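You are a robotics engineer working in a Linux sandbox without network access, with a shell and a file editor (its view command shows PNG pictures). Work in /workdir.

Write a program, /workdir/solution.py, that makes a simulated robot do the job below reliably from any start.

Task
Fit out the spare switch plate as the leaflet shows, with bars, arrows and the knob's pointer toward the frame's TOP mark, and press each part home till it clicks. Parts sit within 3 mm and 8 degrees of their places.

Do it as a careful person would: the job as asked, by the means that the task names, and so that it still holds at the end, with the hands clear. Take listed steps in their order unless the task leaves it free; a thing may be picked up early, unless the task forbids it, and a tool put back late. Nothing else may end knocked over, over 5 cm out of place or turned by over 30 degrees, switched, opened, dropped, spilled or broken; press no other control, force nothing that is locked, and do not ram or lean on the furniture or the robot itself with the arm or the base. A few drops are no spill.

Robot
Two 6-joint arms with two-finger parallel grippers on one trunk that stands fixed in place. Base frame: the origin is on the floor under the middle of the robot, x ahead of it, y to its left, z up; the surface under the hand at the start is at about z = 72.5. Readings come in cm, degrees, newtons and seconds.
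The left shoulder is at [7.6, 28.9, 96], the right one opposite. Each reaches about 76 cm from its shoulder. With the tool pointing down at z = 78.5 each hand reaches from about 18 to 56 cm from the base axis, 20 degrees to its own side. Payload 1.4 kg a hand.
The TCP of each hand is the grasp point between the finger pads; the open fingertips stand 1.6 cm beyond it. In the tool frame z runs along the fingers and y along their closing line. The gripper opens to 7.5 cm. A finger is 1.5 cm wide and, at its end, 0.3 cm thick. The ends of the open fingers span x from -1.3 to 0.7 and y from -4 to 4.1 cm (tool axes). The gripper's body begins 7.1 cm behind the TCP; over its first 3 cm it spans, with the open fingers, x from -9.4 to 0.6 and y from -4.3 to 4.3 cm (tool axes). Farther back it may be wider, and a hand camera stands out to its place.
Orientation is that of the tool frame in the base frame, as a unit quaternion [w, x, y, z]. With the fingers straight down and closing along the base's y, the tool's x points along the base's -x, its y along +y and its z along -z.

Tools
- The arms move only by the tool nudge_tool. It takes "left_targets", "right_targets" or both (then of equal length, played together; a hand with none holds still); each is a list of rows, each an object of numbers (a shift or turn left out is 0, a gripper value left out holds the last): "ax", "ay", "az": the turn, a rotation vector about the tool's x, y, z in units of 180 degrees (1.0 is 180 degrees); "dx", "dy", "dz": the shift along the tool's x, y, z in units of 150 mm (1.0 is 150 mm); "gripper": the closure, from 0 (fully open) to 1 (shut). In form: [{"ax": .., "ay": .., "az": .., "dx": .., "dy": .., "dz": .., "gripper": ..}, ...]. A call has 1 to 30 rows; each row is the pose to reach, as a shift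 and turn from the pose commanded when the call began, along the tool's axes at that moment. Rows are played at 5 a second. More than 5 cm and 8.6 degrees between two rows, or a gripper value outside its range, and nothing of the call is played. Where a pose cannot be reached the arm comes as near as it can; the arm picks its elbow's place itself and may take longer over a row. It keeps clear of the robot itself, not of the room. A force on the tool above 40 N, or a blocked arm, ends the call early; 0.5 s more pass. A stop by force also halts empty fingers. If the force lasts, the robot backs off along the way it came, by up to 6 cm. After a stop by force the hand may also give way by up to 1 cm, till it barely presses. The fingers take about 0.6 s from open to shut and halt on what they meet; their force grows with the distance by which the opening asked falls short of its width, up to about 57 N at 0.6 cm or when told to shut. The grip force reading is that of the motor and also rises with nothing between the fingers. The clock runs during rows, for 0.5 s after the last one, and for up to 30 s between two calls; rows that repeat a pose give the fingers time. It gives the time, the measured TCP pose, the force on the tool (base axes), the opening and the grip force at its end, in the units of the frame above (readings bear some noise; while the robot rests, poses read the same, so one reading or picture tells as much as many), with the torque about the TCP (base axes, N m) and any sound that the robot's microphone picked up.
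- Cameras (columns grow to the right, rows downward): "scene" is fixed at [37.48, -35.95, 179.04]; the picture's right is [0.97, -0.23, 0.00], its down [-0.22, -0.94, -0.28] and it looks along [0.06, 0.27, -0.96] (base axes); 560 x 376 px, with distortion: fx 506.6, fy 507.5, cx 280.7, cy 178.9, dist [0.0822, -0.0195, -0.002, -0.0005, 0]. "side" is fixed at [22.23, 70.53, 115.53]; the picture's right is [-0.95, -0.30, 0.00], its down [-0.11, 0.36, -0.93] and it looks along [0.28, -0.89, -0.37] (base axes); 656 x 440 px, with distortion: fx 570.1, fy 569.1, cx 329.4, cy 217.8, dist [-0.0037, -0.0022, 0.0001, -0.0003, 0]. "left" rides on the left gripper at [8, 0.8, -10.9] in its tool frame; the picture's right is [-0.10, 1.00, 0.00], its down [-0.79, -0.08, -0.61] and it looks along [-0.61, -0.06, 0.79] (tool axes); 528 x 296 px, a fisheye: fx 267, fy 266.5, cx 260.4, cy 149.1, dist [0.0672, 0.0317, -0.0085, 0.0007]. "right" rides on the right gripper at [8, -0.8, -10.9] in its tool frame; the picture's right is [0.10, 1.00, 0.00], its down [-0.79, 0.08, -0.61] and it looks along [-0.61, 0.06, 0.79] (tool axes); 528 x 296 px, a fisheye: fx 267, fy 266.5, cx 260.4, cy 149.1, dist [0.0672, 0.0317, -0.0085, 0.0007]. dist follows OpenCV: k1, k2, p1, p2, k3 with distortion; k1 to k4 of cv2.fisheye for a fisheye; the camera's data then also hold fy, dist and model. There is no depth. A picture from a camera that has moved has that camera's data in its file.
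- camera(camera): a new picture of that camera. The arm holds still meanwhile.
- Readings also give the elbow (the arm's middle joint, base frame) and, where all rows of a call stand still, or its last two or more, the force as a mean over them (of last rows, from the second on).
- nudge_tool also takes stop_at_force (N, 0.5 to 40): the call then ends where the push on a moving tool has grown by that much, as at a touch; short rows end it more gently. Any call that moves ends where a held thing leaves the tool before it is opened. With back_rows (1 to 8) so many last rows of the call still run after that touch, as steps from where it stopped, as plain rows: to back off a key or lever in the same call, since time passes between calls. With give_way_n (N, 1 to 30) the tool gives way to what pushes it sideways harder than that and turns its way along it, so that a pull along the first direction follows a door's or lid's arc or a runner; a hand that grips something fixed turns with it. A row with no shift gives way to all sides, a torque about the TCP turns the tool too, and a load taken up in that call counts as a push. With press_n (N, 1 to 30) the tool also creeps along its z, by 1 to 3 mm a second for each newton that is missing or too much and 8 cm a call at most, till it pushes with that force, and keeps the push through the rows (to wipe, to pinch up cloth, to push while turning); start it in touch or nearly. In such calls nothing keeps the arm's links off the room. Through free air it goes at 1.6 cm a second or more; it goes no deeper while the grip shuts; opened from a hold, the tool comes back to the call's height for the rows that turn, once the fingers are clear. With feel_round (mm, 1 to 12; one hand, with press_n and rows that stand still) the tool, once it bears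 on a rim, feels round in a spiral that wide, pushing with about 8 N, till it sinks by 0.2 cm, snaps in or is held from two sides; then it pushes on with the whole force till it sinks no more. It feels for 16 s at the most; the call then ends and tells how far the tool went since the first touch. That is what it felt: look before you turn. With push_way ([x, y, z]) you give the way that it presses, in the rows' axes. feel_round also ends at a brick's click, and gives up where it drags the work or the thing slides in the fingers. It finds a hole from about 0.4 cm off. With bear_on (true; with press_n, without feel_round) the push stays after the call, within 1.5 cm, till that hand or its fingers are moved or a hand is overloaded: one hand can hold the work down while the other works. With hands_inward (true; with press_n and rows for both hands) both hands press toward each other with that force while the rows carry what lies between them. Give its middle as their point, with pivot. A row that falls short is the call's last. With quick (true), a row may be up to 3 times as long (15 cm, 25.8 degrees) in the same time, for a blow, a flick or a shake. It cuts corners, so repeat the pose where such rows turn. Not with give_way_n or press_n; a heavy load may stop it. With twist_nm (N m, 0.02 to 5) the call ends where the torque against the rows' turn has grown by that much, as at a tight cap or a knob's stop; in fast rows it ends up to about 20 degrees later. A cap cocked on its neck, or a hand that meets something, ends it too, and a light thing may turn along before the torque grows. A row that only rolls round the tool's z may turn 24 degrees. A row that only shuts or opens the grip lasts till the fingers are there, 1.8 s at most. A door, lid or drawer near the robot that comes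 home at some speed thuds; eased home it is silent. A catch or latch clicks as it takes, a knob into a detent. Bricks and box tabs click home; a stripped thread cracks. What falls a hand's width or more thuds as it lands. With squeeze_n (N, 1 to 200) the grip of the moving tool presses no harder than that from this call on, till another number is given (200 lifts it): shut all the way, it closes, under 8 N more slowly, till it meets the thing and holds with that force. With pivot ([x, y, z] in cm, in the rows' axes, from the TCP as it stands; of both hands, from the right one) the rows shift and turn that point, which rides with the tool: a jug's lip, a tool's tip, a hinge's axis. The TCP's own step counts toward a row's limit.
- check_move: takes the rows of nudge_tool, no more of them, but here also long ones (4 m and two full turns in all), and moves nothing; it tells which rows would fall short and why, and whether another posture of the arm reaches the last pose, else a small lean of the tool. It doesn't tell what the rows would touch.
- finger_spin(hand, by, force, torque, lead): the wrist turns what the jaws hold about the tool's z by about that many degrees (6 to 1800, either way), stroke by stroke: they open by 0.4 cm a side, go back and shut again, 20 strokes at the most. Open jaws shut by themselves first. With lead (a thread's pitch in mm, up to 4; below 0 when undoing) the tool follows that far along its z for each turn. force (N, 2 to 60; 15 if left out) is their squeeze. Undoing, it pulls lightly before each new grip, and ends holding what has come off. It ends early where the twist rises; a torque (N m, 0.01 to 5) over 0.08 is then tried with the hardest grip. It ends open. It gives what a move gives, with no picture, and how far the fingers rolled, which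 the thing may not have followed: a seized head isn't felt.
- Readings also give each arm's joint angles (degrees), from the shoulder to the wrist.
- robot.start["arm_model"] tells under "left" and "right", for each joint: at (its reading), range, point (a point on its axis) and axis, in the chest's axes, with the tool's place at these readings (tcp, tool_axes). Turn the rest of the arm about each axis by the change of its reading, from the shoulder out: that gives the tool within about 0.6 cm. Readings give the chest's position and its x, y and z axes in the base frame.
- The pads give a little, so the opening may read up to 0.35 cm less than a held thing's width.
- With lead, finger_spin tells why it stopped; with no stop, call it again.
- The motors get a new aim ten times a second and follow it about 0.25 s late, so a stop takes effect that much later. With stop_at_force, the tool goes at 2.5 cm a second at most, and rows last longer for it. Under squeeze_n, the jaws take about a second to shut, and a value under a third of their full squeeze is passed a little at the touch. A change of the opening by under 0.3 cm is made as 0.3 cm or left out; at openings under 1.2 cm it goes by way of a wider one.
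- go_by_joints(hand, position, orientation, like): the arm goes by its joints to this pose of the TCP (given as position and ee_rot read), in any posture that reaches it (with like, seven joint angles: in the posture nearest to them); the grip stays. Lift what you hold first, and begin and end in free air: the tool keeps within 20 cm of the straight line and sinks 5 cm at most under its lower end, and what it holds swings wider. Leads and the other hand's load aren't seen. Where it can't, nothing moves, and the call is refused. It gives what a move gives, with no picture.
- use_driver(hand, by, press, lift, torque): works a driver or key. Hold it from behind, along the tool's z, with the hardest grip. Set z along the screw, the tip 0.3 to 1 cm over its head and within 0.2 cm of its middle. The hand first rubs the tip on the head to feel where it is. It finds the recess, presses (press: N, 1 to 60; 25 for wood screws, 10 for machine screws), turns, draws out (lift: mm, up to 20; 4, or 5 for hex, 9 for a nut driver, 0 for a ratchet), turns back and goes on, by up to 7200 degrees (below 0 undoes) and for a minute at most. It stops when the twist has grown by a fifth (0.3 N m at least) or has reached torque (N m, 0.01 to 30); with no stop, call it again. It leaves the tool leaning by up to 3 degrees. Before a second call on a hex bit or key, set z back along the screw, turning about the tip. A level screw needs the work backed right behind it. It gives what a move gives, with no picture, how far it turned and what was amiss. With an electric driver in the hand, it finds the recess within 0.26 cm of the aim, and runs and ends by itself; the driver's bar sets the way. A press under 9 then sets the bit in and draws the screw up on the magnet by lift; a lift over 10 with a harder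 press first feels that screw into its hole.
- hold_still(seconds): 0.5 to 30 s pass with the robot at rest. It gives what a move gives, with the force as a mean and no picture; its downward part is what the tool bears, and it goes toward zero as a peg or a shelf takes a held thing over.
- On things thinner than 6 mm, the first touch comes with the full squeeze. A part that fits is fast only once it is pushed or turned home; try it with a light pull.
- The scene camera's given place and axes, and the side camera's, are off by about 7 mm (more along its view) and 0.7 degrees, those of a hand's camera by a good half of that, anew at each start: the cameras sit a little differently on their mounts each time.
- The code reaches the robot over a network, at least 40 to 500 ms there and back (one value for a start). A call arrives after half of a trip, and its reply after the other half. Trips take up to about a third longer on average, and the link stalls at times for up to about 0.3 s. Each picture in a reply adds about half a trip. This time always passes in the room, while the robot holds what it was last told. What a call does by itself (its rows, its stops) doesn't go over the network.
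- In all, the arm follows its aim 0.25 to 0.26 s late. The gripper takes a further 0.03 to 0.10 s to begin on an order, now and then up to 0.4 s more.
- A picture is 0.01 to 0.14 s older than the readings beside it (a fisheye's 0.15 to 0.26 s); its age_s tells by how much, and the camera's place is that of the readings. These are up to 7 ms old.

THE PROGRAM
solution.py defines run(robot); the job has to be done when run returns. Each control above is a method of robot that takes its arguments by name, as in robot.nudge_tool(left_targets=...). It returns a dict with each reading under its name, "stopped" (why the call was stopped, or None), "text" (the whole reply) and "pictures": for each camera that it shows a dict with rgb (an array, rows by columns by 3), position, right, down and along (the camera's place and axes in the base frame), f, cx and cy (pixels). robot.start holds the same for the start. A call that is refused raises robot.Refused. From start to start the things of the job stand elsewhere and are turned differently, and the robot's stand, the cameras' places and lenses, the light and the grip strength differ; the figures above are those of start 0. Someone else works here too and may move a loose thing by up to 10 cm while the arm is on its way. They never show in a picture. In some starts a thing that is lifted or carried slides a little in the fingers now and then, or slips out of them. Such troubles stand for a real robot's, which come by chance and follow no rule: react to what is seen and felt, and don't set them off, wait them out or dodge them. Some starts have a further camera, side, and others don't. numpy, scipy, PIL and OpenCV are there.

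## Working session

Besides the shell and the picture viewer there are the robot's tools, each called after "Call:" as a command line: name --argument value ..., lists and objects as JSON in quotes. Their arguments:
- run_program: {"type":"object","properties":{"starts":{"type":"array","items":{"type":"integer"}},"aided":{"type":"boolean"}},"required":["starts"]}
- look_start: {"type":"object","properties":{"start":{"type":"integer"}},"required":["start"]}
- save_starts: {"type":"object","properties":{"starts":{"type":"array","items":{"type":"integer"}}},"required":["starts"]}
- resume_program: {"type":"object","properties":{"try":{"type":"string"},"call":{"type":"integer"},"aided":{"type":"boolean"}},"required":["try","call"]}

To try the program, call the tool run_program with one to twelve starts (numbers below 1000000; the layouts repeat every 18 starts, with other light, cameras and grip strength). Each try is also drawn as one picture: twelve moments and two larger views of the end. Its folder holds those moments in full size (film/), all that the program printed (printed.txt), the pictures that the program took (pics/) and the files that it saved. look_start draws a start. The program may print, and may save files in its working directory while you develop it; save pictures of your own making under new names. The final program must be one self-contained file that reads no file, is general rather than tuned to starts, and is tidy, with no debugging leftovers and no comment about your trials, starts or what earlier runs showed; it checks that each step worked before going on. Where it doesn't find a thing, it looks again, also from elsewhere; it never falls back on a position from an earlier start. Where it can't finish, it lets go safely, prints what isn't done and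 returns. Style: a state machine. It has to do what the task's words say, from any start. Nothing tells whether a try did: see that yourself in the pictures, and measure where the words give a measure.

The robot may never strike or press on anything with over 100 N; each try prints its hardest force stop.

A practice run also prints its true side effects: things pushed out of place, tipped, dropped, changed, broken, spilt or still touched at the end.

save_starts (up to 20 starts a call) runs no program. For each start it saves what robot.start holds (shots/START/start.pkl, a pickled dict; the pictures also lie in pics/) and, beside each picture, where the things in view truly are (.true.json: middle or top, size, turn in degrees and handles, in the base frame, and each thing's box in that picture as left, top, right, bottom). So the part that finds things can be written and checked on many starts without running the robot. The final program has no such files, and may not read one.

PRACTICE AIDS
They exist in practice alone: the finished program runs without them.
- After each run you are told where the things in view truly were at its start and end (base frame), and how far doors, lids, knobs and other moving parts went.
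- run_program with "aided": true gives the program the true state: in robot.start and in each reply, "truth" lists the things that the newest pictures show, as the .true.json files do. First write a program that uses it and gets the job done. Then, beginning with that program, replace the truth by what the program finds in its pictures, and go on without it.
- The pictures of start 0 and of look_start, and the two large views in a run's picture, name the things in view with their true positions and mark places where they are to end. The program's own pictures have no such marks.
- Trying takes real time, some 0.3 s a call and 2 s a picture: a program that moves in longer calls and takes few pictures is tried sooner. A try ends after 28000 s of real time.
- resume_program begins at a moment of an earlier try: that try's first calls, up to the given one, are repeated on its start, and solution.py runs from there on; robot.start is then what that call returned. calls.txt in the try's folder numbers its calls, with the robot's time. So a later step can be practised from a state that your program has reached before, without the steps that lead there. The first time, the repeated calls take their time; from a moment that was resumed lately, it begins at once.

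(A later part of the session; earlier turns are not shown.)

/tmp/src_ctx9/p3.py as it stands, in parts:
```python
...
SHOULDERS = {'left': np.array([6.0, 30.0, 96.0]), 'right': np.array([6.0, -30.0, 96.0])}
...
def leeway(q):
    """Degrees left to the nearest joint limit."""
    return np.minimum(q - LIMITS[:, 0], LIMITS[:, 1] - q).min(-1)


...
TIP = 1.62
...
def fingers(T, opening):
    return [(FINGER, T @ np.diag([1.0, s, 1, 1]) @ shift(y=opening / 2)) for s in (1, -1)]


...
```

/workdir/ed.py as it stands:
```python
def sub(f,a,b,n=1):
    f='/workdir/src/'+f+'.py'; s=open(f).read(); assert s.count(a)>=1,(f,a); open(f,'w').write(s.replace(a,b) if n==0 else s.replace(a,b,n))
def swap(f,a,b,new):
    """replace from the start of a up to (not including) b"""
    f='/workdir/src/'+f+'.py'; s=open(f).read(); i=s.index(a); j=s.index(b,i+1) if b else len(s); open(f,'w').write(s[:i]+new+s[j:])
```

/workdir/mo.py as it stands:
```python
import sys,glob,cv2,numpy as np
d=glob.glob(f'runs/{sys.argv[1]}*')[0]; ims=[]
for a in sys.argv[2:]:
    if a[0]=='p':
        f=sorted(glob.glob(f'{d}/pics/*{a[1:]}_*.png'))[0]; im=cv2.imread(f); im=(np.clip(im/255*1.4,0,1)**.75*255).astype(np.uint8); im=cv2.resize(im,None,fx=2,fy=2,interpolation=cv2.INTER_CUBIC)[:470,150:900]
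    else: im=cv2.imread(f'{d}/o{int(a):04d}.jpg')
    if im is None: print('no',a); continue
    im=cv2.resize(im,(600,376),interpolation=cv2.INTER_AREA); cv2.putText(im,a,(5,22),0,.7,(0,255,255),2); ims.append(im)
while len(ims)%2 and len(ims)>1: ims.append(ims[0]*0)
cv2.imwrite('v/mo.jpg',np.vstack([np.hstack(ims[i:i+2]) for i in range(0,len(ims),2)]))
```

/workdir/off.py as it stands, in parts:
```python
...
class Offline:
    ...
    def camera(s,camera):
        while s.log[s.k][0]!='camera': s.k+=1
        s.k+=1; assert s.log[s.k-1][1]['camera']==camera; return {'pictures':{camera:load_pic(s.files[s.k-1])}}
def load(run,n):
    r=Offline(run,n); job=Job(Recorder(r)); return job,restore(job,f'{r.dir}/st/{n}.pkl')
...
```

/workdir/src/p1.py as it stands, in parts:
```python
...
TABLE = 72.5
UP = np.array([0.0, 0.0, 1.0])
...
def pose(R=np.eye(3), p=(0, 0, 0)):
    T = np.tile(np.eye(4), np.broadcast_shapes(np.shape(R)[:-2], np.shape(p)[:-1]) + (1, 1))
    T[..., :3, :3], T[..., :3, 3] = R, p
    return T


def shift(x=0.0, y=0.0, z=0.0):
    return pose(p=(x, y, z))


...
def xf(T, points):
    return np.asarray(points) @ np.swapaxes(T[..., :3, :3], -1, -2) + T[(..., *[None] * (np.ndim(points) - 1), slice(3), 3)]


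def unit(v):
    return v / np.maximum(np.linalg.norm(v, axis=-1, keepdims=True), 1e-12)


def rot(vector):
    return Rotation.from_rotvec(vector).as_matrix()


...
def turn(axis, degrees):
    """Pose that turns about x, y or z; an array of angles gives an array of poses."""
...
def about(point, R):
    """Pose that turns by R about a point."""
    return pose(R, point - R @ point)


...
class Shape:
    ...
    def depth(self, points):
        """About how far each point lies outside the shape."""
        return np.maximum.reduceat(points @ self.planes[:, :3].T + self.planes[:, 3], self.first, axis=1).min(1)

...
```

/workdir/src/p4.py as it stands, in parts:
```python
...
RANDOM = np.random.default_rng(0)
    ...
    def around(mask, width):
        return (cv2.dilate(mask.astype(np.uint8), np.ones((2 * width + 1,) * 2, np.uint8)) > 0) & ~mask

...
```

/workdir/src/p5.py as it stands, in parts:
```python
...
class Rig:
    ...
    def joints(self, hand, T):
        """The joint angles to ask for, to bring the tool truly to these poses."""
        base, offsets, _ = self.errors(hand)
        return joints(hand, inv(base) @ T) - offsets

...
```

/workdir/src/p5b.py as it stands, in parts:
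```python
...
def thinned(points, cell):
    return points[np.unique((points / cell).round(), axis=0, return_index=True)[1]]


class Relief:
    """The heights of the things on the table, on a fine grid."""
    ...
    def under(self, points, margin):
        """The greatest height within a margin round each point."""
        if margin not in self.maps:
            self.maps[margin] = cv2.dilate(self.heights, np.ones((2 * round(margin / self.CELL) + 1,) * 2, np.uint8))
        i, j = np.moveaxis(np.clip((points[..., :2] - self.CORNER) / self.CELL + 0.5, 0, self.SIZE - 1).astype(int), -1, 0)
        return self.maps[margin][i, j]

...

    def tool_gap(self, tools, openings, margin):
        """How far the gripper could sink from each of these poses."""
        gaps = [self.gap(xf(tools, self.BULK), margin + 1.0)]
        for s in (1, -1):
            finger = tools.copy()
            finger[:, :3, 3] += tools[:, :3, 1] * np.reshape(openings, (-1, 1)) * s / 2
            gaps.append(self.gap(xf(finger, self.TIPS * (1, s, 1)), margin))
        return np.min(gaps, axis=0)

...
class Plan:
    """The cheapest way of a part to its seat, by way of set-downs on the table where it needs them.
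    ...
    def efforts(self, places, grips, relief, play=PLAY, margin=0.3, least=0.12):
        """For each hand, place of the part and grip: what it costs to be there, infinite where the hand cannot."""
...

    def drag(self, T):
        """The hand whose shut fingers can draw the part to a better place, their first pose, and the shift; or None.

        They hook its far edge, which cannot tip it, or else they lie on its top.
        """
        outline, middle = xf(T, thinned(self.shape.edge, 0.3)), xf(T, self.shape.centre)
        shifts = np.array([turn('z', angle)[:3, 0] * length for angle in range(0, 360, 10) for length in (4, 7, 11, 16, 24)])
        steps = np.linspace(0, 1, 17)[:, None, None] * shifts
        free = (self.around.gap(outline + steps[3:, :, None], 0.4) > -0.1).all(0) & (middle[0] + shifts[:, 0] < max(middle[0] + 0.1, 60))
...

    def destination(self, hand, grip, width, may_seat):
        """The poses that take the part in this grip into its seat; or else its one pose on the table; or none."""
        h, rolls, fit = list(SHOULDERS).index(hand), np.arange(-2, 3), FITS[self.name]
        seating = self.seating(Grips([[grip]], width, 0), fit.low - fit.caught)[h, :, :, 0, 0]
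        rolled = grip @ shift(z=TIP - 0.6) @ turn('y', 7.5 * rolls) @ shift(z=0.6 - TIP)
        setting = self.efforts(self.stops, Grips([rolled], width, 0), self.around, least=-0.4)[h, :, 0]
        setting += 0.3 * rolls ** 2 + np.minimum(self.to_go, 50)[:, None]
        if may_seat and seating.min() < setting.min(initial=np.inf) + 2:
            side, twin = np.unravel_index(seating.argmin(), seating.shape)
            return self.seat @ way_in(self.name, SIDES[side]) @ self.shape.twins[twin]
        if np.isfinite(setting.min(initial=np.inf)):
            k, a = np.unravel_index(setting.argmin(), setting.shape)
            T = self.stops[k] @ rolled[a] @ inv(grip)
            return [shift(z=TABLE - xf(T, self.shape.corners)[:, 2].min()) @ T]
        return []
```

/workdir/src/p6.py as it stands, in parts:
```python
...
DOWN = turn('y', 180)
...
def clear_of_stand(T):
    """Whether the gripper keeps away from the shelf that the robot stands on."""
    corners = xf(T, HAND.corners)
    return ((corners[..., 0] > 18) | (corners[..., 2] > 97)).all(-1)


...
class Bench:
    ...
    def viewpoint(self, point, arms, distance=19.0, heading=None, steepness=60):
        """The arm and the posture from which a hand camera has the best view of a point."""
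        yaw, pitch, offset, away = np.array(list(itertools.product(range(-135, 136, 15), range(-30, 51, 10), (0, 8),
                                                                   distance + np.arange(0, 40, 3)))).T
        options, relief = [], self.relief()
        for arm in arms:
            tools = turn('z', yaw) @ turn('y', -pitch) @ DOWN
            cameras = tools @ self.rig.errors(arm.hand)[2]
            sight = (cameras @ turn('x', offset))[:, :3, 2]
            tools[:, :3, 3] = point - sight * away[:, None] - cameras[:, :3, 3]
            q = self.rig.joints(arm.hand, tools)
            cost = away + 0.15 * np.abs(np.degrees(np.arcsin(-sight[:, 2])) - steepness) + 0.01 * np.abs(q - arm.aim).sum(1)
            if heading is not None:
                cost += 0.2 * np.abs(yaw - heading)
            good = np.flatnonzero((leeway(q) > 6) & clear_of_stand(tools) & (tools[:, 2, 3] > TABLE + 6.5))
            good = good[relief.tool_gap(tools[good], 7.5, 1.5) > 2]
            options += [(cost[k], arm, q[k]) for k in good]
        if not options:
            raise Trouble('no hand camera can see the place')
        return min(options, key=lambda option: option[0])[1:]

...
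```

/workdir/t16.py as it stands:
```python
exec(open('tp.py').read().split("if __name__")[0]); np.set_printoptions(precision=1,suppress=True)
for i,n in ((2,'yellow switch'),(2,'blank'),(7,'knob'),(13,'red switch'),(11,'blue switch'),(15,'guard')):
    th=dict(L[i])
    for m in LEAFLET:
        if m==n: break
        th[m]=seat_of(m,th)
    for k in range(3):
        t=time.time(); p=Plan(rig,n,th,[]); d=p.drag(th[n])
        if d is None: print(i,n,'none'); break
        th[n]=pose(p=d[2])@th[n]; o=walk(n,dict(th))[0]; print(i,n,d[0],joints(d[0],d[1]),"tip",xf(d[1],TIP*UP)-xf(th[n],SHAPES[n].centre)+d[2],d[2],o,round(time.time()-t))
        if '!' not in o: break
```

```bash
cd /workdir && cat > t37.py <<'E'
exec(open('off.py').read())
job,state=load('035_start38',450); b=job.bench; p=Plan(b.rig,'blank',b.things,[]); T=b.things['blank']; self=p
outline, middle = xf(T, thinned(self.shape.edge, 0.3)), xf(T, self.shape.centre)
def gap(rel,tools,op,mb,mf):
    gaps = [rel.gap(xf(tools, rel.BULK), mb)]
    for s in (1, -1):
        f = tools.copy(); f[:, :3, 3] += tools[:, :3, 1] * op * s / 2
        gaps.append(rel.gap(xf(f, rel.TIPS * (1, s, 1)), mf))
    return np.min(gaps,0)
print(outline.min(0),outline.max(0))
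for dx in (-1.2,-.9,-.5,0):
  for mb in (.5,1.3):
    G=np.array(list(itertools.product(range(-25,26,5),range(36,62,2),range(-20,21,5),(.6,1.0,1.4,1.7)))); heading,tilt,roll,z=G.T
    tools=pose(p=np.c_[0*z+middle[0]+dx,0*z+middle[1],TABLE+z])@turn('z',heading)@turn('y',-tilt)@DOWN@turn('z',roll)@shift(z=-TIP)
    g=gap(p.around,tools,5.1,mb,.3); q=b.rig.joints('left',tools); lw=leeway(q); tipz=z+np.abs(tools[:,2,1])*1.88
    m=np.flatnonzero((g>.12)&(tipz<1.9)); 
    for k in m[np.argsort(-lw[m])[:2]]: print(dx,mb,G[k],q[k],g[k].round(2))
G=np.array(list(itertools.product(range(-90,91,15),range(-60,31,5),range(40,66,3),range(-115,116,15),(6,10,14)))); phi,heading,tilt,roll,c=G.T
side=turn('z',phi)[:,:3,0]
r=np.arange(0,4,.05); ex=np.array([r[np.argmax(p.everything.under(middle+r[:,None]*turn('z',a)[:3,0],0)<TABLE+.5)] for a in range(-90,91,15)])[(phi+90)//15]
tools=pose(p=middle+side*(ex+c/10)[:,None])@turn('z',heading)@turn('y',-tilt)@DOWN@turn('z',roll)@shift(z=-TIP)
ok=leeway(b.rig.joints('left',shift(z=.5)@tools))>-3; G=G[ok]; tools=tools[ok]; phi=phi[ok]
tools[:,2,3]-=np.minimum(gap(p.everything,tools,0,.5,0),gap(p.around,tools,0,.5,.3)-.3)
q=b.rig.joints('left',tools); depth=outline[:,2].max()-xf(tools,TIP*UP)[:,2]; lw=leeway(q)
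for a in range(-90,91,15):
    m=np.flatnonzero((phi==a)&(lw>2))
    if len(m): k=m[np.argmax(depth[m])]; print(G[k],q[k],'depth',depth[k].round(2),'leeway',lw[k].round(1))
E
python3 t37.py
```

```text
[71.58  6.43 72.5 ] [75.07 10.94 74.72]
-1.2 0.5 [ 0.  52.  -5.   1.7] [-21.36  84.45  30.62  14.47  15.71 -16.63] 0.38
-1.2 0.5 [  0.   50.  -20.    1.4] [-20.21  85.01  29.28  17.06  14.38 -31.4 ] 0.19
-1.2 1.3 [ 0.  52.  -5.   1.7] [-21.36  84.45  30.62  14.47  15.71 -16.63] 0.38
-1.2 1.3 [  0.   50.  -20.    1.4] [-20.21  85.01  29.28  17.06  14.38 -31.4 ] 0.19
-0.9 0.5 [ 0.  52.  -5.   1.7] [-21.25  86.73  25.92  16.86  15.63 -16.56] 0.38
-0.9 0.5 [  0.   50.  -20.    1.4] [-20.11  87.59  23.96  19.77  14.3  -31.33] 0.19
-0.9 1.3 [ 0.  52.  -5.   1.7] [-21.25  86.73  25.92  16.86  15.63 -16.56] 0.38
-0.9 1.3 [  0.   50.  -20.    1.4] [-20.11  87.59  23.96  19.77  14.3  -31.33] 0.19
-0.5 0.5 [-25.   36.  -20.    1.4] [-15.81  89.21  13.21  41.47  -6.35 -10.63] 0.47
-0.5 0.5 [-25.  36. -15.   1.] [-16.15  89.55  13.21  41.11  -6.15  -5.91] 0.2
-0.5 1.3 [-25.   36.  -20.    1.4] [-15.81  89.21  13.21  41.47  -6.35 -10.63] 0.47
-0.5 1.3 [-25.  36. -15.   1.] [-16.15  89.55  13.21  41.11  -6.15  -5.91] 0.2
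0 0.5 [-25.   36.  -20.    1.4] [-15.69  89.22  13.21  41.47  -6.42 -10.53] 0.47
0 0.5 [-25.  36. -15.   1.] [-16.03  89.56  13.21  41.11  -6.23  -5.81] 0.2
0 1.3 [-25.   36.  -20.    1.4] [-15.69  89.22  13.21  41.47  -6.42 -10.53] 0.47
0 1.3 [-25.  36. -15.   1.] [-16.03  89.56  13.21  41.11  -6.23  -5.81] 0.2
[-90 -20  49  95  14] [-24.76  88.68  31.29  10.68   2.62  93.78] depth 1.65 leeway 7.3
[-75  -5  55 -55  14] [-20.1   89.19  28.86   7.44  11.35 -61.89] depth 1.41 leeway 4.9
[-60 -25  55  95  14] [-22.93  91.49  29.35   3.72  -2.67  98.1 ] depth 1.17 leeway 5.4
[-45  -5  61 -70  14] [-19.01  91.1   31.23  -3.05  11.25 -74.99] depth 1.05 leeway 7.2
[-30 -30  55  95  14] [-19.65  91.56  28.14   5.29  -9.43 102.89] depth 0.76 leeway 4.1
[-15 -20  58  80  14] [-21.36  92.19  26.7    2.66   0.18  81.19] depth 0.51 leeway 2.7
[  0 -20  58  80  14] [-20.59  90.3   30.64   0.6   -0.47  81.6 ] depth 0.51 leeway 6.6
[ 15 -15  58  80  14] [-21.11  91.1   28.94   1.65   4.21  78.66] depth 0.51 leeway 4.9
[ 30 -15  58  65  14] [-19.94  90.83  28.12   2.68   3.22  64.29] depth 0.85 leeway 4.1
[ 45 -10  58  65  14] [-20.38  89.63  30.14   2.2    7.82  61.36] depth 0.68 leeway 6.1
[ 60  10  49 -70  10] [-16.58  88.14  26.14  19.45  18.77 -86.26] depth 0.69 leeway 2.1
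[ 75  10  46 -70  10] [-16.47  86.83  27.65  22.24  17.73 -87.17] depth 1.09 leeway 3.6
[ 90  10  43 -70  14] [-16.33  86.57  26.75  26.33  16.64 -87.98] depth 1.34 leeway 2.7
```

```bash
cd /workdir && cp -r src /tmp/src_ctx10 && cat ed.py && python3 - <<'E'
from ed import *
swap('p5b','    def drag(self, T):','    def destination(','''    def hooks(self, hand, T):
        """Poses of the shut fingers behind an edge of the part, the directions in which they can draw it, and their costs."""
        corners, middle = xf(T, self.shape.corners), xf(T, self.shape.centre)
        heading, tilt, roll, beyond = RANDOM.uniform((-40, -20, -115, 0.5), (40, 62, 115, 1.6), (80000, 4)).T
        heading += np.degrees(np.arctan2(*(middle - SHOULDERS[hand])[1::-1]))
        aside = RANDOM.normal(0, 70, len(heading))
        away = turn('z', heading + aside)[:, :3, 0]
        extents = (corners - middle) @ away.T
        edges = np.where(extents > extents.max(0) - 0.3, corners[:, 2:], TABLE).max(0)
        tips = middle + away * (extents.max(0) + beyond)[:, None]
        tools = pose(p=tips) @ turn('z', heading) @ turn('y', -tilt) @ DOWN @ turn('z', roll) @ shift(z=-TIP)
        near = np.flatnonzero(leeway(self.rig.joints(hand, tools)) > 0)[:8000]
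        tools = tools[near]
        tools[:, 2, 3] -= np.minimum(self.everything.tool_gap(tools, 0, 0, 0.5), self.around.tool_gap(tools, 0, 0.3, 0.2) - 0.2)
        depth, slack = edges[near] - xf(tools, TIP * UP)[:, 2], leeway(self.rig.joints(hand, tools))
        costs = (tilt[near] / 45) ** 2 + np.abs(aside[near]) / 20 + 4 * np.maximum(1 - depth, 0) + np.maximum(12 - slack, 0) ** 2 / 30
        good = (depth > 0.35) & (slack > 2)
        return tools[good], -away[near][good], costs[good]

    def drag(self, T):
        """The hand whose shut fingers can hook the part and draw it to a better place, their first pose, and the shift; or None."""
        outline, middle = xf(T, thinned(self.shape.edge, 0.3)), xf(T, self.shape.centre)
        shifts = np.array([turn('z', angle)[:3, 0] * length for angle in range(0, 360, 10) for length in (3, 5, 8, 12, 17, 24)])
        steps = np.linspace(0, 1, 17)[:, None, None] * shifts
        free = (self.around.gap(outline + steps[3:, :, None], 0.4) > -0.1).all(0) & (middle[0] + shifts[:, 0] < max(middle[0] + 0.1, 60))
        if not free.any():
            return None
        shifts, steps, options = shifts[free], steps[:, free], []
        taking = [self.efforts(pose(p=shifts) @ about(middle, rot(angle * UP)) @ T, self.grips, self.around) for angle in (0, 0.5, 1)]
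        taking = np.minimum((taking + self.grips.costs + self.onward[:, None]).min((1, 3, 4)), 30).mean(0)
        for hand, shoulder in SHOULDERS.items():
            tools, ways, costs = self.hooks(hand, T)
            skews = np.degrees(np.arccos(np.clip(ways @ unit(shifts).T, -1, 1)))
            costs = costs[:, None] + (skews / 15) ** 2 + taking + 0.3 * np.linalg.norm(shifts, axis=1)
            costs += 0.15 * np.linalg.norm(middle + shifts - shoulder, axis=1)
            for k in range(len(shifts)):
                options += [(costs[j, k], hand, k, tools[j]) for j in np.argsort(costs[:, k])[:12] if skews[j, k] < 25]
        for _, hand, k, tool in sorted(options, key=lambda option: option[0]):
            poses = pose(p=steps[:, k]) @ tool
            if ((self.around.tool_gap(poses, 0, 0.3, 0.2) > 0.1) & clear_of_stand(poses) & (leeway(self.rig.joints(hand, poses)) > 2)).all():
                return hand, tool, shifts[k]
        return None

''')
sub('p5b','''    def tool_gap(self, tools, openings, margin):
        """How far the gripper could sink from each of these poses."""
        gaps = [self.gap(xf(tools, self.BULK), margin + 1.0)]''','''    def tool_gap(self, tools, openings, margin, extra=1.0):
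        """How far the gripper could sink from each of these poses. Its body keeps a wider margin than the fingers."""
        gaps = [self.gap(xf(tools, self.BULK), margin + extra)]''')
E
cat > t38.py <<'E'
exec(open('off.py').read())
for n in (450,475,481,491,497,504,242):
    job,state=load('035_start38',n); b=job.bench; nm=job.name; p=Plan(b.rig,nm,b.things,[]); T=b.things[nm]
    for k in range(2):
        t=time.time(); d=p.drag(T)
        print(n,xf(T,p.shape.centre),d and (d[0],b.rig.joints(d[0],d[1]),xf(d[1],TIP*UP)-xf(T,p.shape.centre),d[2]),round(time.time()-t,1))
E
python3 t38.py; python3 t16.py
```

```text
def sub(f,a,b,n=1):
    f='/workdir/src/'+f+'.py'; s=open(f).read(); assert s.count(a)>=1,(f,a); open(f,'w').write(s.replace(a,b) if n==0 else s.replace(a,b,n))
def swap(f,a,b,new):
    """replace from the start of a up to (not including) b"""
    f='/workdir/src/'+f+'.py'; s=open(f).read(); i=s.index(a); j=s.index(b,i+1) if b else len(s); open(f,'w').write(s[:i]+new+s[j:])
450 [73.31  8.63 73.51] ('left', array([-21.14,  92.31,  27.63,   0.85,   0.93,  85.33]), array([ 3.44, -0.35,  0.78]), array([-11.82,  -2.08,   0.  ])) 0.8
450 [73.31  8.63 73.51] ('left', array([-21.21,  90.67,  30.91,  -0.58,   2.32,  84.43]), array([3.2 , 0.11, 0.77]), array([-11.82,  -2.08,   0.  ])) 0.8
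475 [75.28  9.18 73.51] ('left', array([-15.38,  85.58,  32.7 ,  16.25,  15.87, -97.21]), array([0.2 , 3.18, 0.79]), array([-1.03, -2.82,  0.  ])) 0.6
475 [75.28  9.18 73.51] ('left', array([-18.25,  83.15,  39.33,   8.56,  26.37, -83.03]), array([-0.39,  3.11,  0.85]), array([-0.52, -2.95,  0.  ])) 0.6
481 [75.77  9.2  73.51] None 0.7
481 [75.77  9.2  73.51] ('left', array([-12.17,  83.59,  36.67,  14.34,   4.15, -91.62]), array([-0.91,  3.5 ,  0.68]), array([-0., -3.,  0.])) 0.7
491 [75.38  9.21 73.51] ('left', array([-14.45,  84.65,  34.88,  14.09,  12.12, -95.4 ]), array([0.08, 3.05, 0.85]), array([-0.52, -2.95,  0.  ])) 0.6
491 [75.38  9.21 73.51] ('left', array([-15.62,  84.12,  35.37,  16.1 ,  15.79, -99.98]), array([-0.38,  2.96,  0.73]), array([-0.52, -2.95,  0.  ])) 0.6
497 [75.88  9.25 73.51] ('left', array([ -16.2 ,   88.69,   26.11,   21.08,   20.94, -100.19]), array([-0.13,  3.73,  0.82]), array([-1.03, -2.82,  0.  ])) 0.6
497 [75.88  9.25 73.51] ('left', array([-13.63,  85.3 ,  33.31,  15.91,   9.56, -95.99]), array([-0.42,  3.25,  0.81]), array([-0.52, -2.95,  0.  ])) 0.5
504 [74.05  9.09 73.51] ('left', array([-18.93,  81.37,  42.48,   6.49,  27.06, -76.6 ]), array([0.01, 2.88, 0.53]), array([-0., -3.,  0.])) 0.6
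504 [74.05  9.09 73.51] ('left', array([ -14.7 ,   84.16,   33.44,   20.67,   13.01, -101.44]), array([0.27, 3.54, 0.25]), array([-0.52, -2.95,  0.  ])) 0.5
242 [74.24 20.66 73.53] ('left', array([-11.27,  82.97,  36.32,  17.09, -12.87, 103.67]), array([ 1.24, -3.77,  0.43]), array([-1.03,  2.82,  0.  ])) 0.6
242 [74.24 20.66 73.53] ('left', array([-11.02,  82.02,  36.92,  16.96, -15.35,  92.76]), array([ 0.72, -4.09,  0.58]), array([-4.17, 23.64,  0.  ])) 0.7
2 yellow switch left [-12.   82.7  34.8  22.3 -10.7  95.6] tip [ 0.1 -3.6  0.2] [0. 3. 0.] yellow switch(76,24) NONE! 4
2 yellow switch left [ -7.1  85.1  31.5  22.4 -15.4 107.4] tip [ 1.9 -2.6  0.3] [-1.5  2.6  0. ] yellow switch(74,27) NONE! 2
2 yellow switch left [ -4.8  80.2  37.   29.1 -20.1  97. ] tip [ 0.  -3.5 -0.2] [0. 3. 0.] yellow switch(74,30) NONE! 3
2 blank left [-18.3  87.1  34.7   2.2  19.3 -78.2] tip [3.4 0.7 0.8] [-23.6  -4.2   0. ] blank(48,4) l4.5[11/0>12/0]c25 l4.5[40/0>-37/0] l4.5[0/0>0/0] 4
7 knob right [ 27.6  93.6  26.7   4.3 -14.3 109.1] tip [1.9 0.5 0.4] [-22.6  -8.2   0. ] knob(48,-5) l2.4[-7/0>-7/0]c11 6
13 red switch left [-23.3  82.2  39.9  14.8  -4.5 104.9] tip [ 2.7 -1.6  0. ] [-16.    5.8   0. ] red switch(52,12) l3.6[0/3>0/4]c17 l4.5[47/0>-37/0] 4
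11 blue switch right [  19.9   81.8   33.8   34.2    4.5 -108.3] tip [ 2.8  1.6 -0.6] [-4.3 -2.5  0. ] blue switch(65,-14) r4.5[48/0>-22/0]c53 l4.5[0/0>0/0] 4
15 guard right [ 5.7 77.7 39.7 35.5 -4.4 96.6] tip [ 2.8  0.1 -0.8] [-8.  0.  0.] guard(59,-21) r0.5[15/0>15/0]c13 l0.5[0/0>0/0] 3
```

```bash
cd /workdir && python3 mo.py 035_start38 475 481 497 504 510 450
```

```text
(no output)
```

View /workdir/v/mo.jpg

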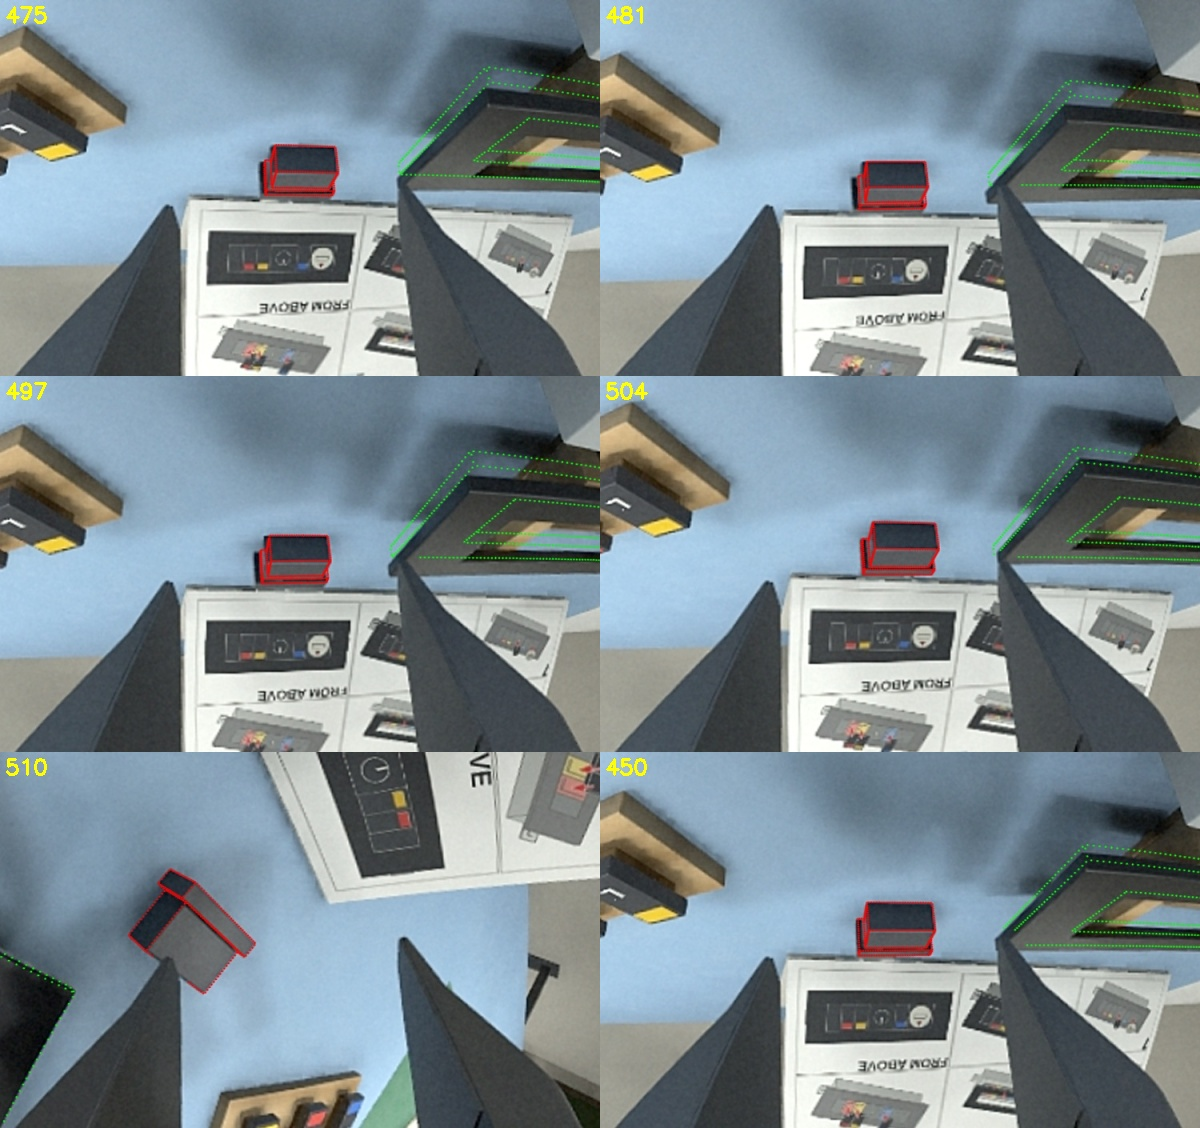

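```bash
cd /workdir && python3 - <<'E'
from ed import *
swap('p5b','    def hooks(self, hand, T):','    def destination(','''    def hooks(self, hand, T):
        """Poses of the shut fingers behind an edge or a step of the part, the directions in which they can draw it, and their costs."""
        corners, middle = xf(T, self.shape.corners), xf(T, self.shape.centre)
        heading, tilt, roll, beyond = RANDOM.uniform((-40, -20, -115, -2.5), (40, 62, 115, 1.6), (200000, 4)).T
        heading += np.degrees(np.arctan2(*(middle - SHOULDERS[hand])[1::-1]))
        aside = RANDOM.normal(0, 70, len(heading))
        ways = -turn('z', heading + aside)[:, :3, 0]
        tips = middle - ways * (((middle - corners) @ ways.T).max(0) + beyond)[:, None]
        tools = pose(p=tips) @ turn('z', heading) @ turn('y', -tilt) @ DOWN @ turn('z', roll) @ shift(z=-TIP)
        near = np.flatnonzero(leeway(self.rig.joints(hand, tools)) > 0)[:12000]
        tools, ways, costs = tools[near], ways[near], (tilt[near] / 45) ** 2 + np.abs(aside[near]) / 20
        gaps = [self.everything.tool_gap(pose(p=ways * ahead) @ tools, 0, 0, 0.5) for ahead in (0, 0.3, 1.5)]
        room = self.around.tool_gap(tools, 0, 0.3, 0.2) - 0.2
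        tools[:, 2, 3] -= np.minimum(gaps[0], room)
        depth, slack = np.minimum(gaps[1], room) - gaps[2], leeway(self.rig.joints(hand, tools))
        costs += 4 * np.maximum(1 - depth, 0) + np.maximum(12 - slack, 0) ** 2 / 30
        good = (depth > 0.18) & (slack > 2)
        return tools[good], ways[good], costs[good]

    def drag(self, T):
        """The hand whose shut fingers can hook the part and draw it to a better place, their first pose, and the shift; or None."""
        outline, middle = xf(T, thinned(self.shape.edge, 0.3)), xf(T, self.shape.centre)
        shifts = np.array([turn('z', angle)[:3, 0] * length for angle in range(0, 360, 10) for length in (3, 5, 8, 12, 17, 24)])
        steps = np.linspace(0, 1, 17)[:, None, None] * shifts
        free = (self.around.gap(outline + steps[3:, :, None], 0.4) > -0.1).all(0) & (middle[0] + shifts[:, 0] < max(middle[0] + 0.1, 60))
        if not free.any():
            return None
        shifts, steps, best = shifts[free], steps[:, free], (np.inf, None)
        taking = [self.efforts(pose(p=shifts) @ about(middle, rot(angle * UP)) @ T, self.grips, self.around) for angle in (0, 0.5, 1)]
        taking = np.minimum((taking + self.grips.costs + self.onward[:, None]).min((1, 3, 4)), 30).mean(0)
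        for hand, shoulder in SHOULDERS.items():
            tools, ways, costs = self.hooks(hand, T)
            skews = np.degrees(np.arccos(np.clip(ways @ unit(shifts).T, -1, 1)))
            costs = np.where(skews < 25, costs[:, None] + (skews / 15) ** 2, np.inf)
            costs += taking + 0.3 * np.linalg.norm(shifts, axis=1) + 0.15 * np.linalg.norm(middle + shifts - shoulder, axis=1)
            for k in np.argsort(costs.min(0, initial=np.inf)):
                tried = np.array([j for j in np.argsort(costs[:, k])[:200] if costs[j, k] < best[0]], int)
                poses = pose(p=steps[:, k, None]) @ tools[tried]
                gaps = self.around.tool_gap(poses.reshape(-1, 4, 4), 0, 0.3, 0.2).reshape(poses.shape[:2])
                for j in tried[((gaps > 0.1) & clear_of_stand(poses) & (leeway(self.rig.joints(hand, poses)) > 2)).all(0)][:1]:
                    best = costs[j, k], (hand, tools[j], shifts[k])
        return best[1]

''')
sub('p6','''        yaw, pitch, offset, away = np.array(list(itertools.product(range(-135, 136, 15), range(-30, 51, 10), (0, 8),
                                                                   distance + np.arange(0, 40, 3)))).T''','''        yaw, pitch, lean, offset, away = np.array(list(itertools.product(
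            range(-135, 136, 15), range(-30, 51, 10), (0, -40, 40), (0, 8), distance + np.arange(0, 40, 3)))).T''')
sub('p6',"tools = turn('z', yaw) @ turn('y', -pitch) @ DOWN\n            cameras","tools = turn('z', yaw) @ turn('x', lean) @ turn('y', -pitch) @ DOWN\n            cameras")
sub('p6',"cost = away + 0.15 * np.abs(np.degrees(np.arcsin(-sight[:, 2])) - steepness) + 0.01 * np.abs(q - arm.aim).sum(1)\n","""cost = away + 0.15 * np.abs(np.degrees(np.arcsin(-sight[:, 2])) - steepness) + 0.1 * np.abs(lean)
            cost += 0.01 * np.abs(q - arm.aim).sum(1)\n""")
E
python3 t38.py; python3 t16.py
cat > t39.py <<'E'
exec(open('off.py').read())
job,state=load('035_start38',446); b=job.bench
def desc(p,*a,**k):
    t=time.time(); arm,q=b.viewpoint(np.array(p),*a,**k); C=b.rig.camera(arm.hand,q); T=b.rig.tool(arm.hand,q)
    print(p,arm.hand,q,'dist',np.linalg.norm(C[:3,3]-p).round(1),'steep',np.degrees(np.arcsin(-C[2,2])).round(),'lean',np.degrees(np.arcsin(T[2,1])).round(),round(time.time()-t,2))
for p in ([73.3,8.6,73.5],[74,20,73.5],[70,3,73.2],[66,-20,73.5],[62,0,73.5],[58,-8,73.5],[55,10,73.5],[35,0,73.5]):
    for st in (75,60): desc(p,b.arms.values(),steepness=st)
for y in (-2,23,28):
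  for hand,arm in b.arms.items():
    for h,st in ((-80, 50), (-20, 60), (30, 70), (-40, 35)): desc([53 if y==23 else 48,y,76.4],[arm],22.,h*np.sign(SHOULDERS[hand][1]),st)
E
python3 t39.py
```

```text
450 [73.31  8.63 73.51] ('left', array([-20.19,  75.72,  45.48,  -1.61,  11.1 ,  -7.45]), array([0.58, 0.04, 5.  ]), array([-23.64,  -4.17,   0.  ])) 1.4
450 [73.31  8.63 73.51] ('left', array([-16.42,  80.57,  35.69,   4.43,  -1.21, -15.8 ]), array([ 1.54, -0.08,  4.54]), array([-23.64,  -4.17,   0.  ])) 1.6
475 [75.28  9.18 73.51] ('left', array([-12.71,  78.8 ,  42.55,  -1.74, -11.81, -26.49]), array([-0.69,  0.01,  4.71]), array([-23.64,  -4.17,   0.  ])) 1.2
475 [75.28  9.18 73.51] ('left', array([-22.58,  89.38,  35.21,  -2.84,   8.3 ,  94.35]), array([ 0.88, -0.21,  1.38]), array([-23.64,  -4.17,   0.  ])) 1.2
481 [75.77  9.2  73.51] ('left', array([-18.59,  84.09,  28.76,   9.88,   8.13, -10.32]), array([-0.68, -0.06,  4.25]), array([-23.64,  -4.17,   0.  ])) 1.3
481 [75.77  9.2  73.51] ('left', array([-16.92,  82.02,  44.28,  -4.83,  10.66, -58.19]), array([-0.5 , -0.01,  1.49]), array([-23.64,  -4.17,   0.  ])) 1.0
491 [75.38  9.21 73.51] ('left', array([-22.84,  83.08,  50.19, -13.74,   8.38,  93.29]), array([-0.66, -0.  ,  1.53]), array([-23.64,  -4.17,   0.  ])) 1.3
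491 [75.38  9.21 73.51] ('left', array([-20.06,  86.95,  35.65,   0.54,  -1.33,  83.27]), array([ 0.83, -0.1 ,  1.54]), array([-23.64,  -4.17,   0.  ])) 1.3
497 [75.88  9.25 73.51] ('left', array([-22.59,  89.76,  36.87,  -7.16,   9.1 ,  95.47]), array([ 0.47, -0.11,  1.46]), array([-23.64,  -4.17,   0.  ])) 1.2
497 [75.88  9.25 73.51] ('left', array([-22.22,  84.21,  47.62, -12.62,   6.61,  91.7 ]), array([-0.55,  0.01,  1.63]), array([-23.64,  -4.17,   0.  ])) 1.1
504 [74.05  9.09 73.51] ('left', array([-21.94,  83.93,  43.8 ,  -5.33,   4.91,  91.62]), array([1.18, 0.02, 1.48]), array([-23.64,  -4.17,   0.  ])) 1.4
504 [74.05  9.09 73.51] ('left', array([-23.76,  83.96,  48.86, -13.01,  11.54,  98.83]), array([ 0.48, -0.03,  1.32]), array([-23.64,  -4.17,   0.  ])) 1.7
242 [74.24 20.66 73.53] ('left', array([ -7.96,  84.39,  31.24,  20.85, -26.18,  90.2 ]), array([ 0.75, -3.85,  0.89]), array([-4.17, 23.64,  0.  ])) 1.3
242 [74.24 20.66 73.53] ('left', array([ -8.82,  83.71,  32.75,  23.54, -23.29, 105.56]), array([ 0.34, -4.03,  0.46]), array([-0.52,  2.95,  0.  ])) 1.2
2 yellow switch left [-11.2  80.7  39.5  14.2 -14.4  80.4] tip [ 0.5 -4.   0.8] [-4.2 23.6  0. ] yellow switch(72,45) l4.5~27[39/2>-37/0]c16 l4.5[0/0>0/0] 5
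2 blank left [-12.8  79.9  40.    1.6 -14.5 -29.1] tip [ 0.9 -0.3  4. ] [-17.   0.   0.] blank(54,8) l4.5[18/0>12/0]c16 l4.5[40/0>-37/0] l4.5[0/0>0/0] 5
7 knob right [28.3 82.  38.1 -0.3 -9.7 28.7] tip [-0.2 -0.1  3.2] [-22.6  -8.2   0. ] knob(48,-5) l2.4[-7/0>-7/0]c11 6
13 red switch left [-24.2  81.5  48.3  -2.1  -0.4  99.3] tip [ 3.7 -1.7  0.2] [-16.    5.8   0. ] red switch(52,12) l3.6[0/3>0/4]c17 l4.5[47/0>-37/0] 5
11 blue switch right [ 13.1  78.8  40.3  26.8  -1.4 101.1] tip [3.5 0.3 0. ] [-7.9 -1.4  0. ] blue switch(61,-13) l4.5[48/0>-37/0]c13 4
15 guard right [ 5.8 77.9 37.4 38.1 -6.  92.1] tip [ 2.6 -0.3 -0.3] [-8.  0.  0.] guard(59,-21) r0.5[15/0>15/0]c13 l0.5[0/0>0/0] 4
[73.3, 8.6, 73.5] left [ -17.21   64.39   60.64   13.39    0.53 -101.11] dist 22.0 steep 40.0 lean -40.0 0.09
[73.3, 8.6, 73.5] left [ -17.21   64.39   60.64   13.39    0.53 -101.11] dist 22.0 steep 40.0 lean -40.0 0.1
[74, 20, 73.5] left [-10.91  67.3   40.79  41.79   4.74  -7.48] dist 25.0 steep 23.0 lean 0.0 0.08
[74, 20, 73.5] left [-10.91  67.3   40.79  41.79   4.74  -7.48] dist 25.0 steep 23.0 lean 0.0 0.08
[70, 3, 73.2] left [ -24.08   61.87   66.39   10.48    5.02 -106.31] dist 22.0 steep 40.0 lean -40.0 0.1
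[70, 3, 73.2] left [ -24.08   61.87   66.39   10.48    5.02 -106.31] dist 22.0 steep 40.0 lean -40.0 0.1
[66, -20, 73.5] right [ 7.71 65.09 44.28 48.52  3.51 -3.99] dist 22.0 steep 33.0 lean 0.0 0.09
[66, -20, 73.5] right [ 7.71 65.09 44.28 48.52  3.51 -3.99] dist 22.0 steep 33.0 lean 0.0 0.09
[62, 0, 73.5] left [-31.48  60.11  58.28  32.07   7.46 -12.37] dist 22.0 steep 23.0 lean 0.0 0.1
[62, 0, 73.5] left [-31.48  60.11  58.28  32.07   7.46 -12.37] dist 22.0 steep 23.0 lean 0.0 0.1
[58, -8, 73.5] right [ 11.79  70.41  42.42  60.66  20.58 105.38] dist 19.0 steep 72.0 lean -0.0 0.1
[58, -8, 73.5] right [ 11.79  70.41  42.42  60.66  20.58 105.38] dist 19.0 steep 72.0 lean -0.0 0.1
[55, 10, 73.5] left [ -14.2    64.71   53.9    55.74  -20.04 -103.07] dist 19.0 steep 73.0 lean 0.0 0.1
[55, 10, 73.5] left [ -15.39   65.96   46.46   64.34  -10.32 -103.61] dist 19.0 steep 63.0 lean -0.0 0.1
[35, 0, 73.5] left [-37.61  59.06  65.35  67.49 -16.44 -48.88] dist 19.0 steep 73.0 lean 0.0 0.09
[35, 0, 73.5] left [ -42.28   41.8    89.94   47.69   -0.68 -100.28] dist 19.0 steep 53.0 lean -0.0 0.09
[48, -2, 76.4] left [-35.55  58.76  46.29  66.64  -7.02  41.02] dist 22.0 steep 43.0 lean -0.0 0.06
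[48, -2, 76.4] left [-39.01  57.1   49.47  63.71   3.37 -21.68] dist 22.0 steep 43.0 lean -0.0 0.06
[48, -2, 76.4] left [-42.94  64.26  40.4   71.82   8.88 -70.69] dist 22.0 steep 43.0 lean 0.0 0.06
[48, -2, 76.4] left [-35.83  39.94  89.23  30.5   -3.81  10.62] dist 22.0 steep 33.0 lean 0.0 0.06
[48, -2, 76.4] right [ 31.03  50.24  63.    57.26   7.95 -40.68] dist 22.0 steep 43.0 lean -0.0 0.08
[48, -2, 76.4] right [32.28 66.09 32.75 78.9   1.02 20.14] dist 22.0 steep 53.0 lean -0.0 0.08
[48, -2, 76.4] right [29.72 65.73 37.87 79.21  9.64 62.19] dist 22.0 steep 62.0 lean 0.0 0.08
[48, -2, 76.4] right [ 30.09  34.98  98.64  24.74   6.08 -11.19] dist 22.0 steep 33.0 lean -0.0 0.08
[53, 23, 76.4] left [ -5.53  47.23  67.33  61.34 -10.04  71.18] dist 22.0 steep 43.0 lean -0.0 0.08
[53, 23, 76.4] left [-9.25 56.62 49.83 72.99 -0.68  7.75] dist 22.0 steep 53.0 lean -0.0 0.08
[53, 23, 76.4] left [ -8.02  55.98  51.04  72.43  -0.68 -36.02] dist 22.0 steep 53.0 lean -0.0 0.08
[53, 23, 76.4] left [ -1.11  34.48  98.04  32.22 -14.4   44.11] dist 22.0 steep 33.0 lean 0.0 0.08
[53, 23, 76.4] right [44.97 67.29 44.65 26.78 10.63 -8.76] dist 22.0 steep 13.0 lean -0.0 0.07
[53, 23, 76.4] right [ 57.65  70.23  35.16  40.66 -24.79  38.07] dist 25.0 steep 13.0 lean 0.0 0.07
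[53, 23, 76.4] right [43.09 63.82 54.81 20.35 11.81 79.75] dist 22.0 steep 34.0 lean 40.0 0.07
[53, 23, 76.4] right [48.82 65.08 49.18 23.54 -1.42  5.79] dist 22.0 steep 13.0 lean 0.0 0.07
[48, 28, 76.4] left [  0.73  35.41  87.52  54.02 -10.37  77.52] dist 22.0 steep 43.0 lean -0.0 0.07
[48, 28, 76.4] left [-3.81 41.19 77.49 60.75 -0.68 13.19] dist 22.0 steep 53.0 lean -0.0 0.07
[48, 28, 76.4] left [  0.45  54.38  55.62  78.15  -5.58 -27.17] dist 22.0 steep 63.0 lean -0.0 0.07
[48, 28, 76.4] left [  6.72  26.06 111.44  29.24 -16.26  51.98] dist 22.0 steep 33.0 lean 0.0 0.07
[48, 28, 76.4] right [52.16 68.94 41.51 27.55  6.06 -3.16] dist 22.0 steep 13.0 lean 0.0 0.06
[48, 28, 76.4] right [ 61.29  63.97  59.18   9.06 -22.41  24.2 ] dist 22.0 steep 3.0 lean -0.0 0.07
[48, 28, 76.4] right [46.26 70.34 42.8  27.35 19.63 81.8 ] dist 22.0 steep 39.0 lean 40.0 0.07
[48, 28, 76.4] right [56.   69.01 41.33 27.92 -6.01 11.33] dist 22.0 steep 13.0 lean 0.0 0.07
```

```bash
cd /workdir && python3 - <<'E'
from ed import *
sub('p5b',"""        gaps = [self.everything.tool_gap(pose(p=ways * ahead) @ tools, 0, 0, 0.5) for ahead in (0, 0.3, 1.5)]
""","""        alone = Relief([(self.shape, T)])
        gaps = [alone.tool_gap(pose(p=ways * ahead) @ tools, 0, 0, 0.5) for ahead in (0, 0.3, 1.5)]
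""")
swap('p6',"            cost = away + 0.15","            good = np.flatnonzero((leeway(q) > 6)","""            slope = np.degrees(np.arcsin(-sight[:, 2]))
            cost = away + 0.15 * np.abs(slope - steepness) + 0.1 * np.abs(lean) + 0.01 * np.abs(q - arm.aim).sum(1)
            cost += np.maximum(40 - slope, 0) ** 2 / 40 if heading is None else 0.2 * np.abs(yaw - heading)
""")
E
python3 t38.py; python3 t16.py; python3 t39.py | head -16
```

```text
450 [73.31  8.63 73.51] ('left', array([-19.18,  86.96,  36.01,  -1.64,  21.81, -76.13]), array([3.11, 0.46, 1.22]), array([-23.64,  -4.17,   0.  ])) 1.4
450 [73.31  8.63 73.51] ('left', array([-19.49,  85.26,  38.65,  -0.41,  22.4 , -84.73]), array([2.66, 0.32, 1.34]), array([-23.64,  -4.17,   0.  ])) 1.4
475 [75.28  9.18 73.51] ('left', array([-14.33,  84.78,  33.83,   7.91,   9.59, -45.23]), array([0.16, 3.55, 1.01]), array([-0.52, -2.95,  0.  ])) 1.1
475 [75.28  9.18 73.51] ('left', array([-15.37,  82.69,  39.13,  11.29,  15.82, -93.39]), array([-0.14,  3.22,  0.88]), array([-0., -3.,  0.])) 1.2
481 [75.77  9.2  73.51] ('left', array([-25.34,  87.88,  38.54,  -5.81,   7.91,  73.58]), array([-1.57, -3.53,  0.4 ]), array([0., 3., 0.])) 1.0
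481 [75.77  9.2  73.51] ('left', array([-17.75,  83.53,  39.52,   5.7 ,  24.92, -80.29]), array([-0.31,  3.13,  1.04]), array([-0.52, -2.95,  0.  ])) 1.0
491 [75.38  9.21 73.51] ('left', array([-16.58,  84.47,  36.41,   9.63,  20.98, -85.7 ]), array([0.28, 3.18, 1.  ]), array([-0.52, -2.95,  0.  ])) 1.3
491 [75.38  9.21 73.51] ('left', array([-21.88,  86.37,  36.36,   2.08,  -5.23,  77.08]), array([-0.89, -3.38,  0.62]), array([0., 3., 0.])) 1.2
497 [75.88  9.25 73.51] ('left', array([-14.58,  82.73,  39.09,  12.08,  13.05, -97.28]), array([-0.68,  3.29,  0.89]), array([-0., -3.,  0.])) 1.1
497 [75.88  9.25 73.51] ('left', array([-11.58,  86.3 ,  31.73,  15.29,   2.47, -92.21]), array([-0.2 ,  3.45,  0.95]), array([-0.52, -2.95,  0.  ])) 1.3
504 [74.05  9.09 73.51] ('left', array([-17.37,  87.68,  34.16,  -3.11,  13.42, -64.14]), array([ 2.8 , -0.31,  1.55]), array([-23.64,  -4.17,   0.  ])) 1.4
504 [74.05  9.09 73.51] ('left', array([-20.07,  90.85,  29.83,   0.89,  -1.17,  90.37]), array([ 2.94, -0.15,  1.13]), array([-23.64,  -4.17,   0.  ])) 1.5
242 [74.24 20.66 73.53] ('left', array([ -7.96,  84.39,  31.24,  20.85, -26.18,  90.2 ]), array([ 0.75, -3.85,  0.89]), array([-4.17, 23.64,  0.  ])) 1.3
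242 [74.24 20.66 73.53] ('left', array([ -8.82,  83.71,  32.75,  23.54, -23.29, 105.56]), array([ 0.34, -4.03,  0.46]), array([-0.52,  2.95,  0.  ])) 1.2
2 yellow switch left [-11.2  80.7  39.5  14.2 -14.4  80.4] tip [ 0.5 -4.   0.8] [-4.2 23.6  0. ] yellow switch(72,45) l4.5~27[39/2>-37/0]c16 l4.5[0/0>0/0] 4
2 blank left [-15.5  87.3  32.5   2.8   5.4 -65.1] tip [3.2 0.1 1.2] [-23.6  -4.2   0. ] blank(48,4) l4.5[11/0>12/0]c25 l4.5[40/0>-37/0] l4.5[0/0>0/0] 5
7 knob right [ 27.   90.7  33.1  -0.7 -12.6 109.5] tip [1.9 0.4 0.8] [-22.6  -8.2   0. ] knob(48,-5) l2.4[-7/0>-7/0]c11 7
13 red switch left [-24.2  81.5  48.3  -2.1  -0.4  99.3] tip [ 3.7 -1.7  0.2] [-16.    5.8   0. ] red switch(52,12) l3.6[0/3>0/4]c17 l4.5[47/0>-37/0] 5
11 blue switch right [ 13.1  78.8  40.3  26.8  -1.4 101.1] tip [3.5 0.3 0. ] [-7.9 -1.4  0. ] blue switch(61,-13) l4.5[48/0>-37/0]c13 4
15 guard right [ 5.8 77.9 37.4 38.1 -6.  92.1] tip [ 2.6 -0.3 -0.3] [-8.  0.  0.] guard(59,-21) r0.5[15/0>15/0]c13 l0.5[0/0>0/0] 4
[73.3, 8.6, 73.5] left [ -17.21   64.39   60.64   13.39    0.53 -101.11] dist 22.0 steep 40.0 lean -40.0 0.12
[73.3, 8.6, 73.5] left [ -17.21   64.39   60.64   13.39    0.53 -101.11] dist 22.0 steep 40.0 lean -40.0 0.11
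[74, 20, 73.5] left [  -6.43   52.66   81.69    1.42   -6.31 -104.34] dist 25.0 steep 44.0 lean -40.0 0.1
[74, 20, 73.5] left [  -6.43   52.66   81.69    1.42   -6.31 -104.34] dist 25.0 steep 44.0 lean -40.0 0.09
[70, 3, 73.2] left [ -24.08   61.87   66.39   10.48    5.02 -106.31] dist 22.0 steep 40.0 lean -40.0 0.11
[70, 3, 73.2] left [ -24.08   61.87   66.39   10.48    5.02 -106.31] dist 22.0 steep 40.0 lean -40.0 0.11
[66, -20, 73.5] right [ 7.71 65.09 44.28 48.52  3.51 -3.99] dist 22.0 steep 33.0 lean 0.0 0.12
[66, -20, 73.5] right [ 7.71 65.09 44.28 48.52  3.51 -3.99] dist 22.0 steep 33.0 lean 0.0 0.12
[62, 0, 73.5] left [ -26.29   48.83   95.53   -8.84   -2.94 -107.86] dist 22.0 steep 44.0 lean -40.0 0.13
[62, 0, 73.5] left [ -26.29   48.83   95.53   -8.84   -2.94 -107.86] dist 22.0 steep 44.0 lean -40.0 0.12
[58, -8, 73.5] right [ 11.79  70.41  42.42  60.66  20.58 105.38] dist 19.0 steep 72.0 lean -0.0 0.12
[58, -8, 73.5] right [ 11.79  70.41  42.42  60.66  20.58 105.38] dist 19.0 steep 72.0 lean -0.0 0.12
[55, 10, 73.5] left [ -14.2    64.71   53.9    55.74  -20.04 -103.07] dist 19.0 steep 73.0 lean 0.0 0.13
[55, 10, 73.5] left [ -15.39   65.96   46.46   64.34  -10.32 -103.61] dist 19.0 steep 63.0 lean -0.0 0.12
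[35, 0, 73.5] left [-37.61  59.06  65.35  67.49 -16.44 -48.88] dist 19.0 steep 73.0 lean 0.0 0.11
[35, 0, 73.5] left [ -42.28   41.8    89.94   47.69   -0.68 -100.28] dist 19.0 steep 53.0 lean -0.0 0.1
```

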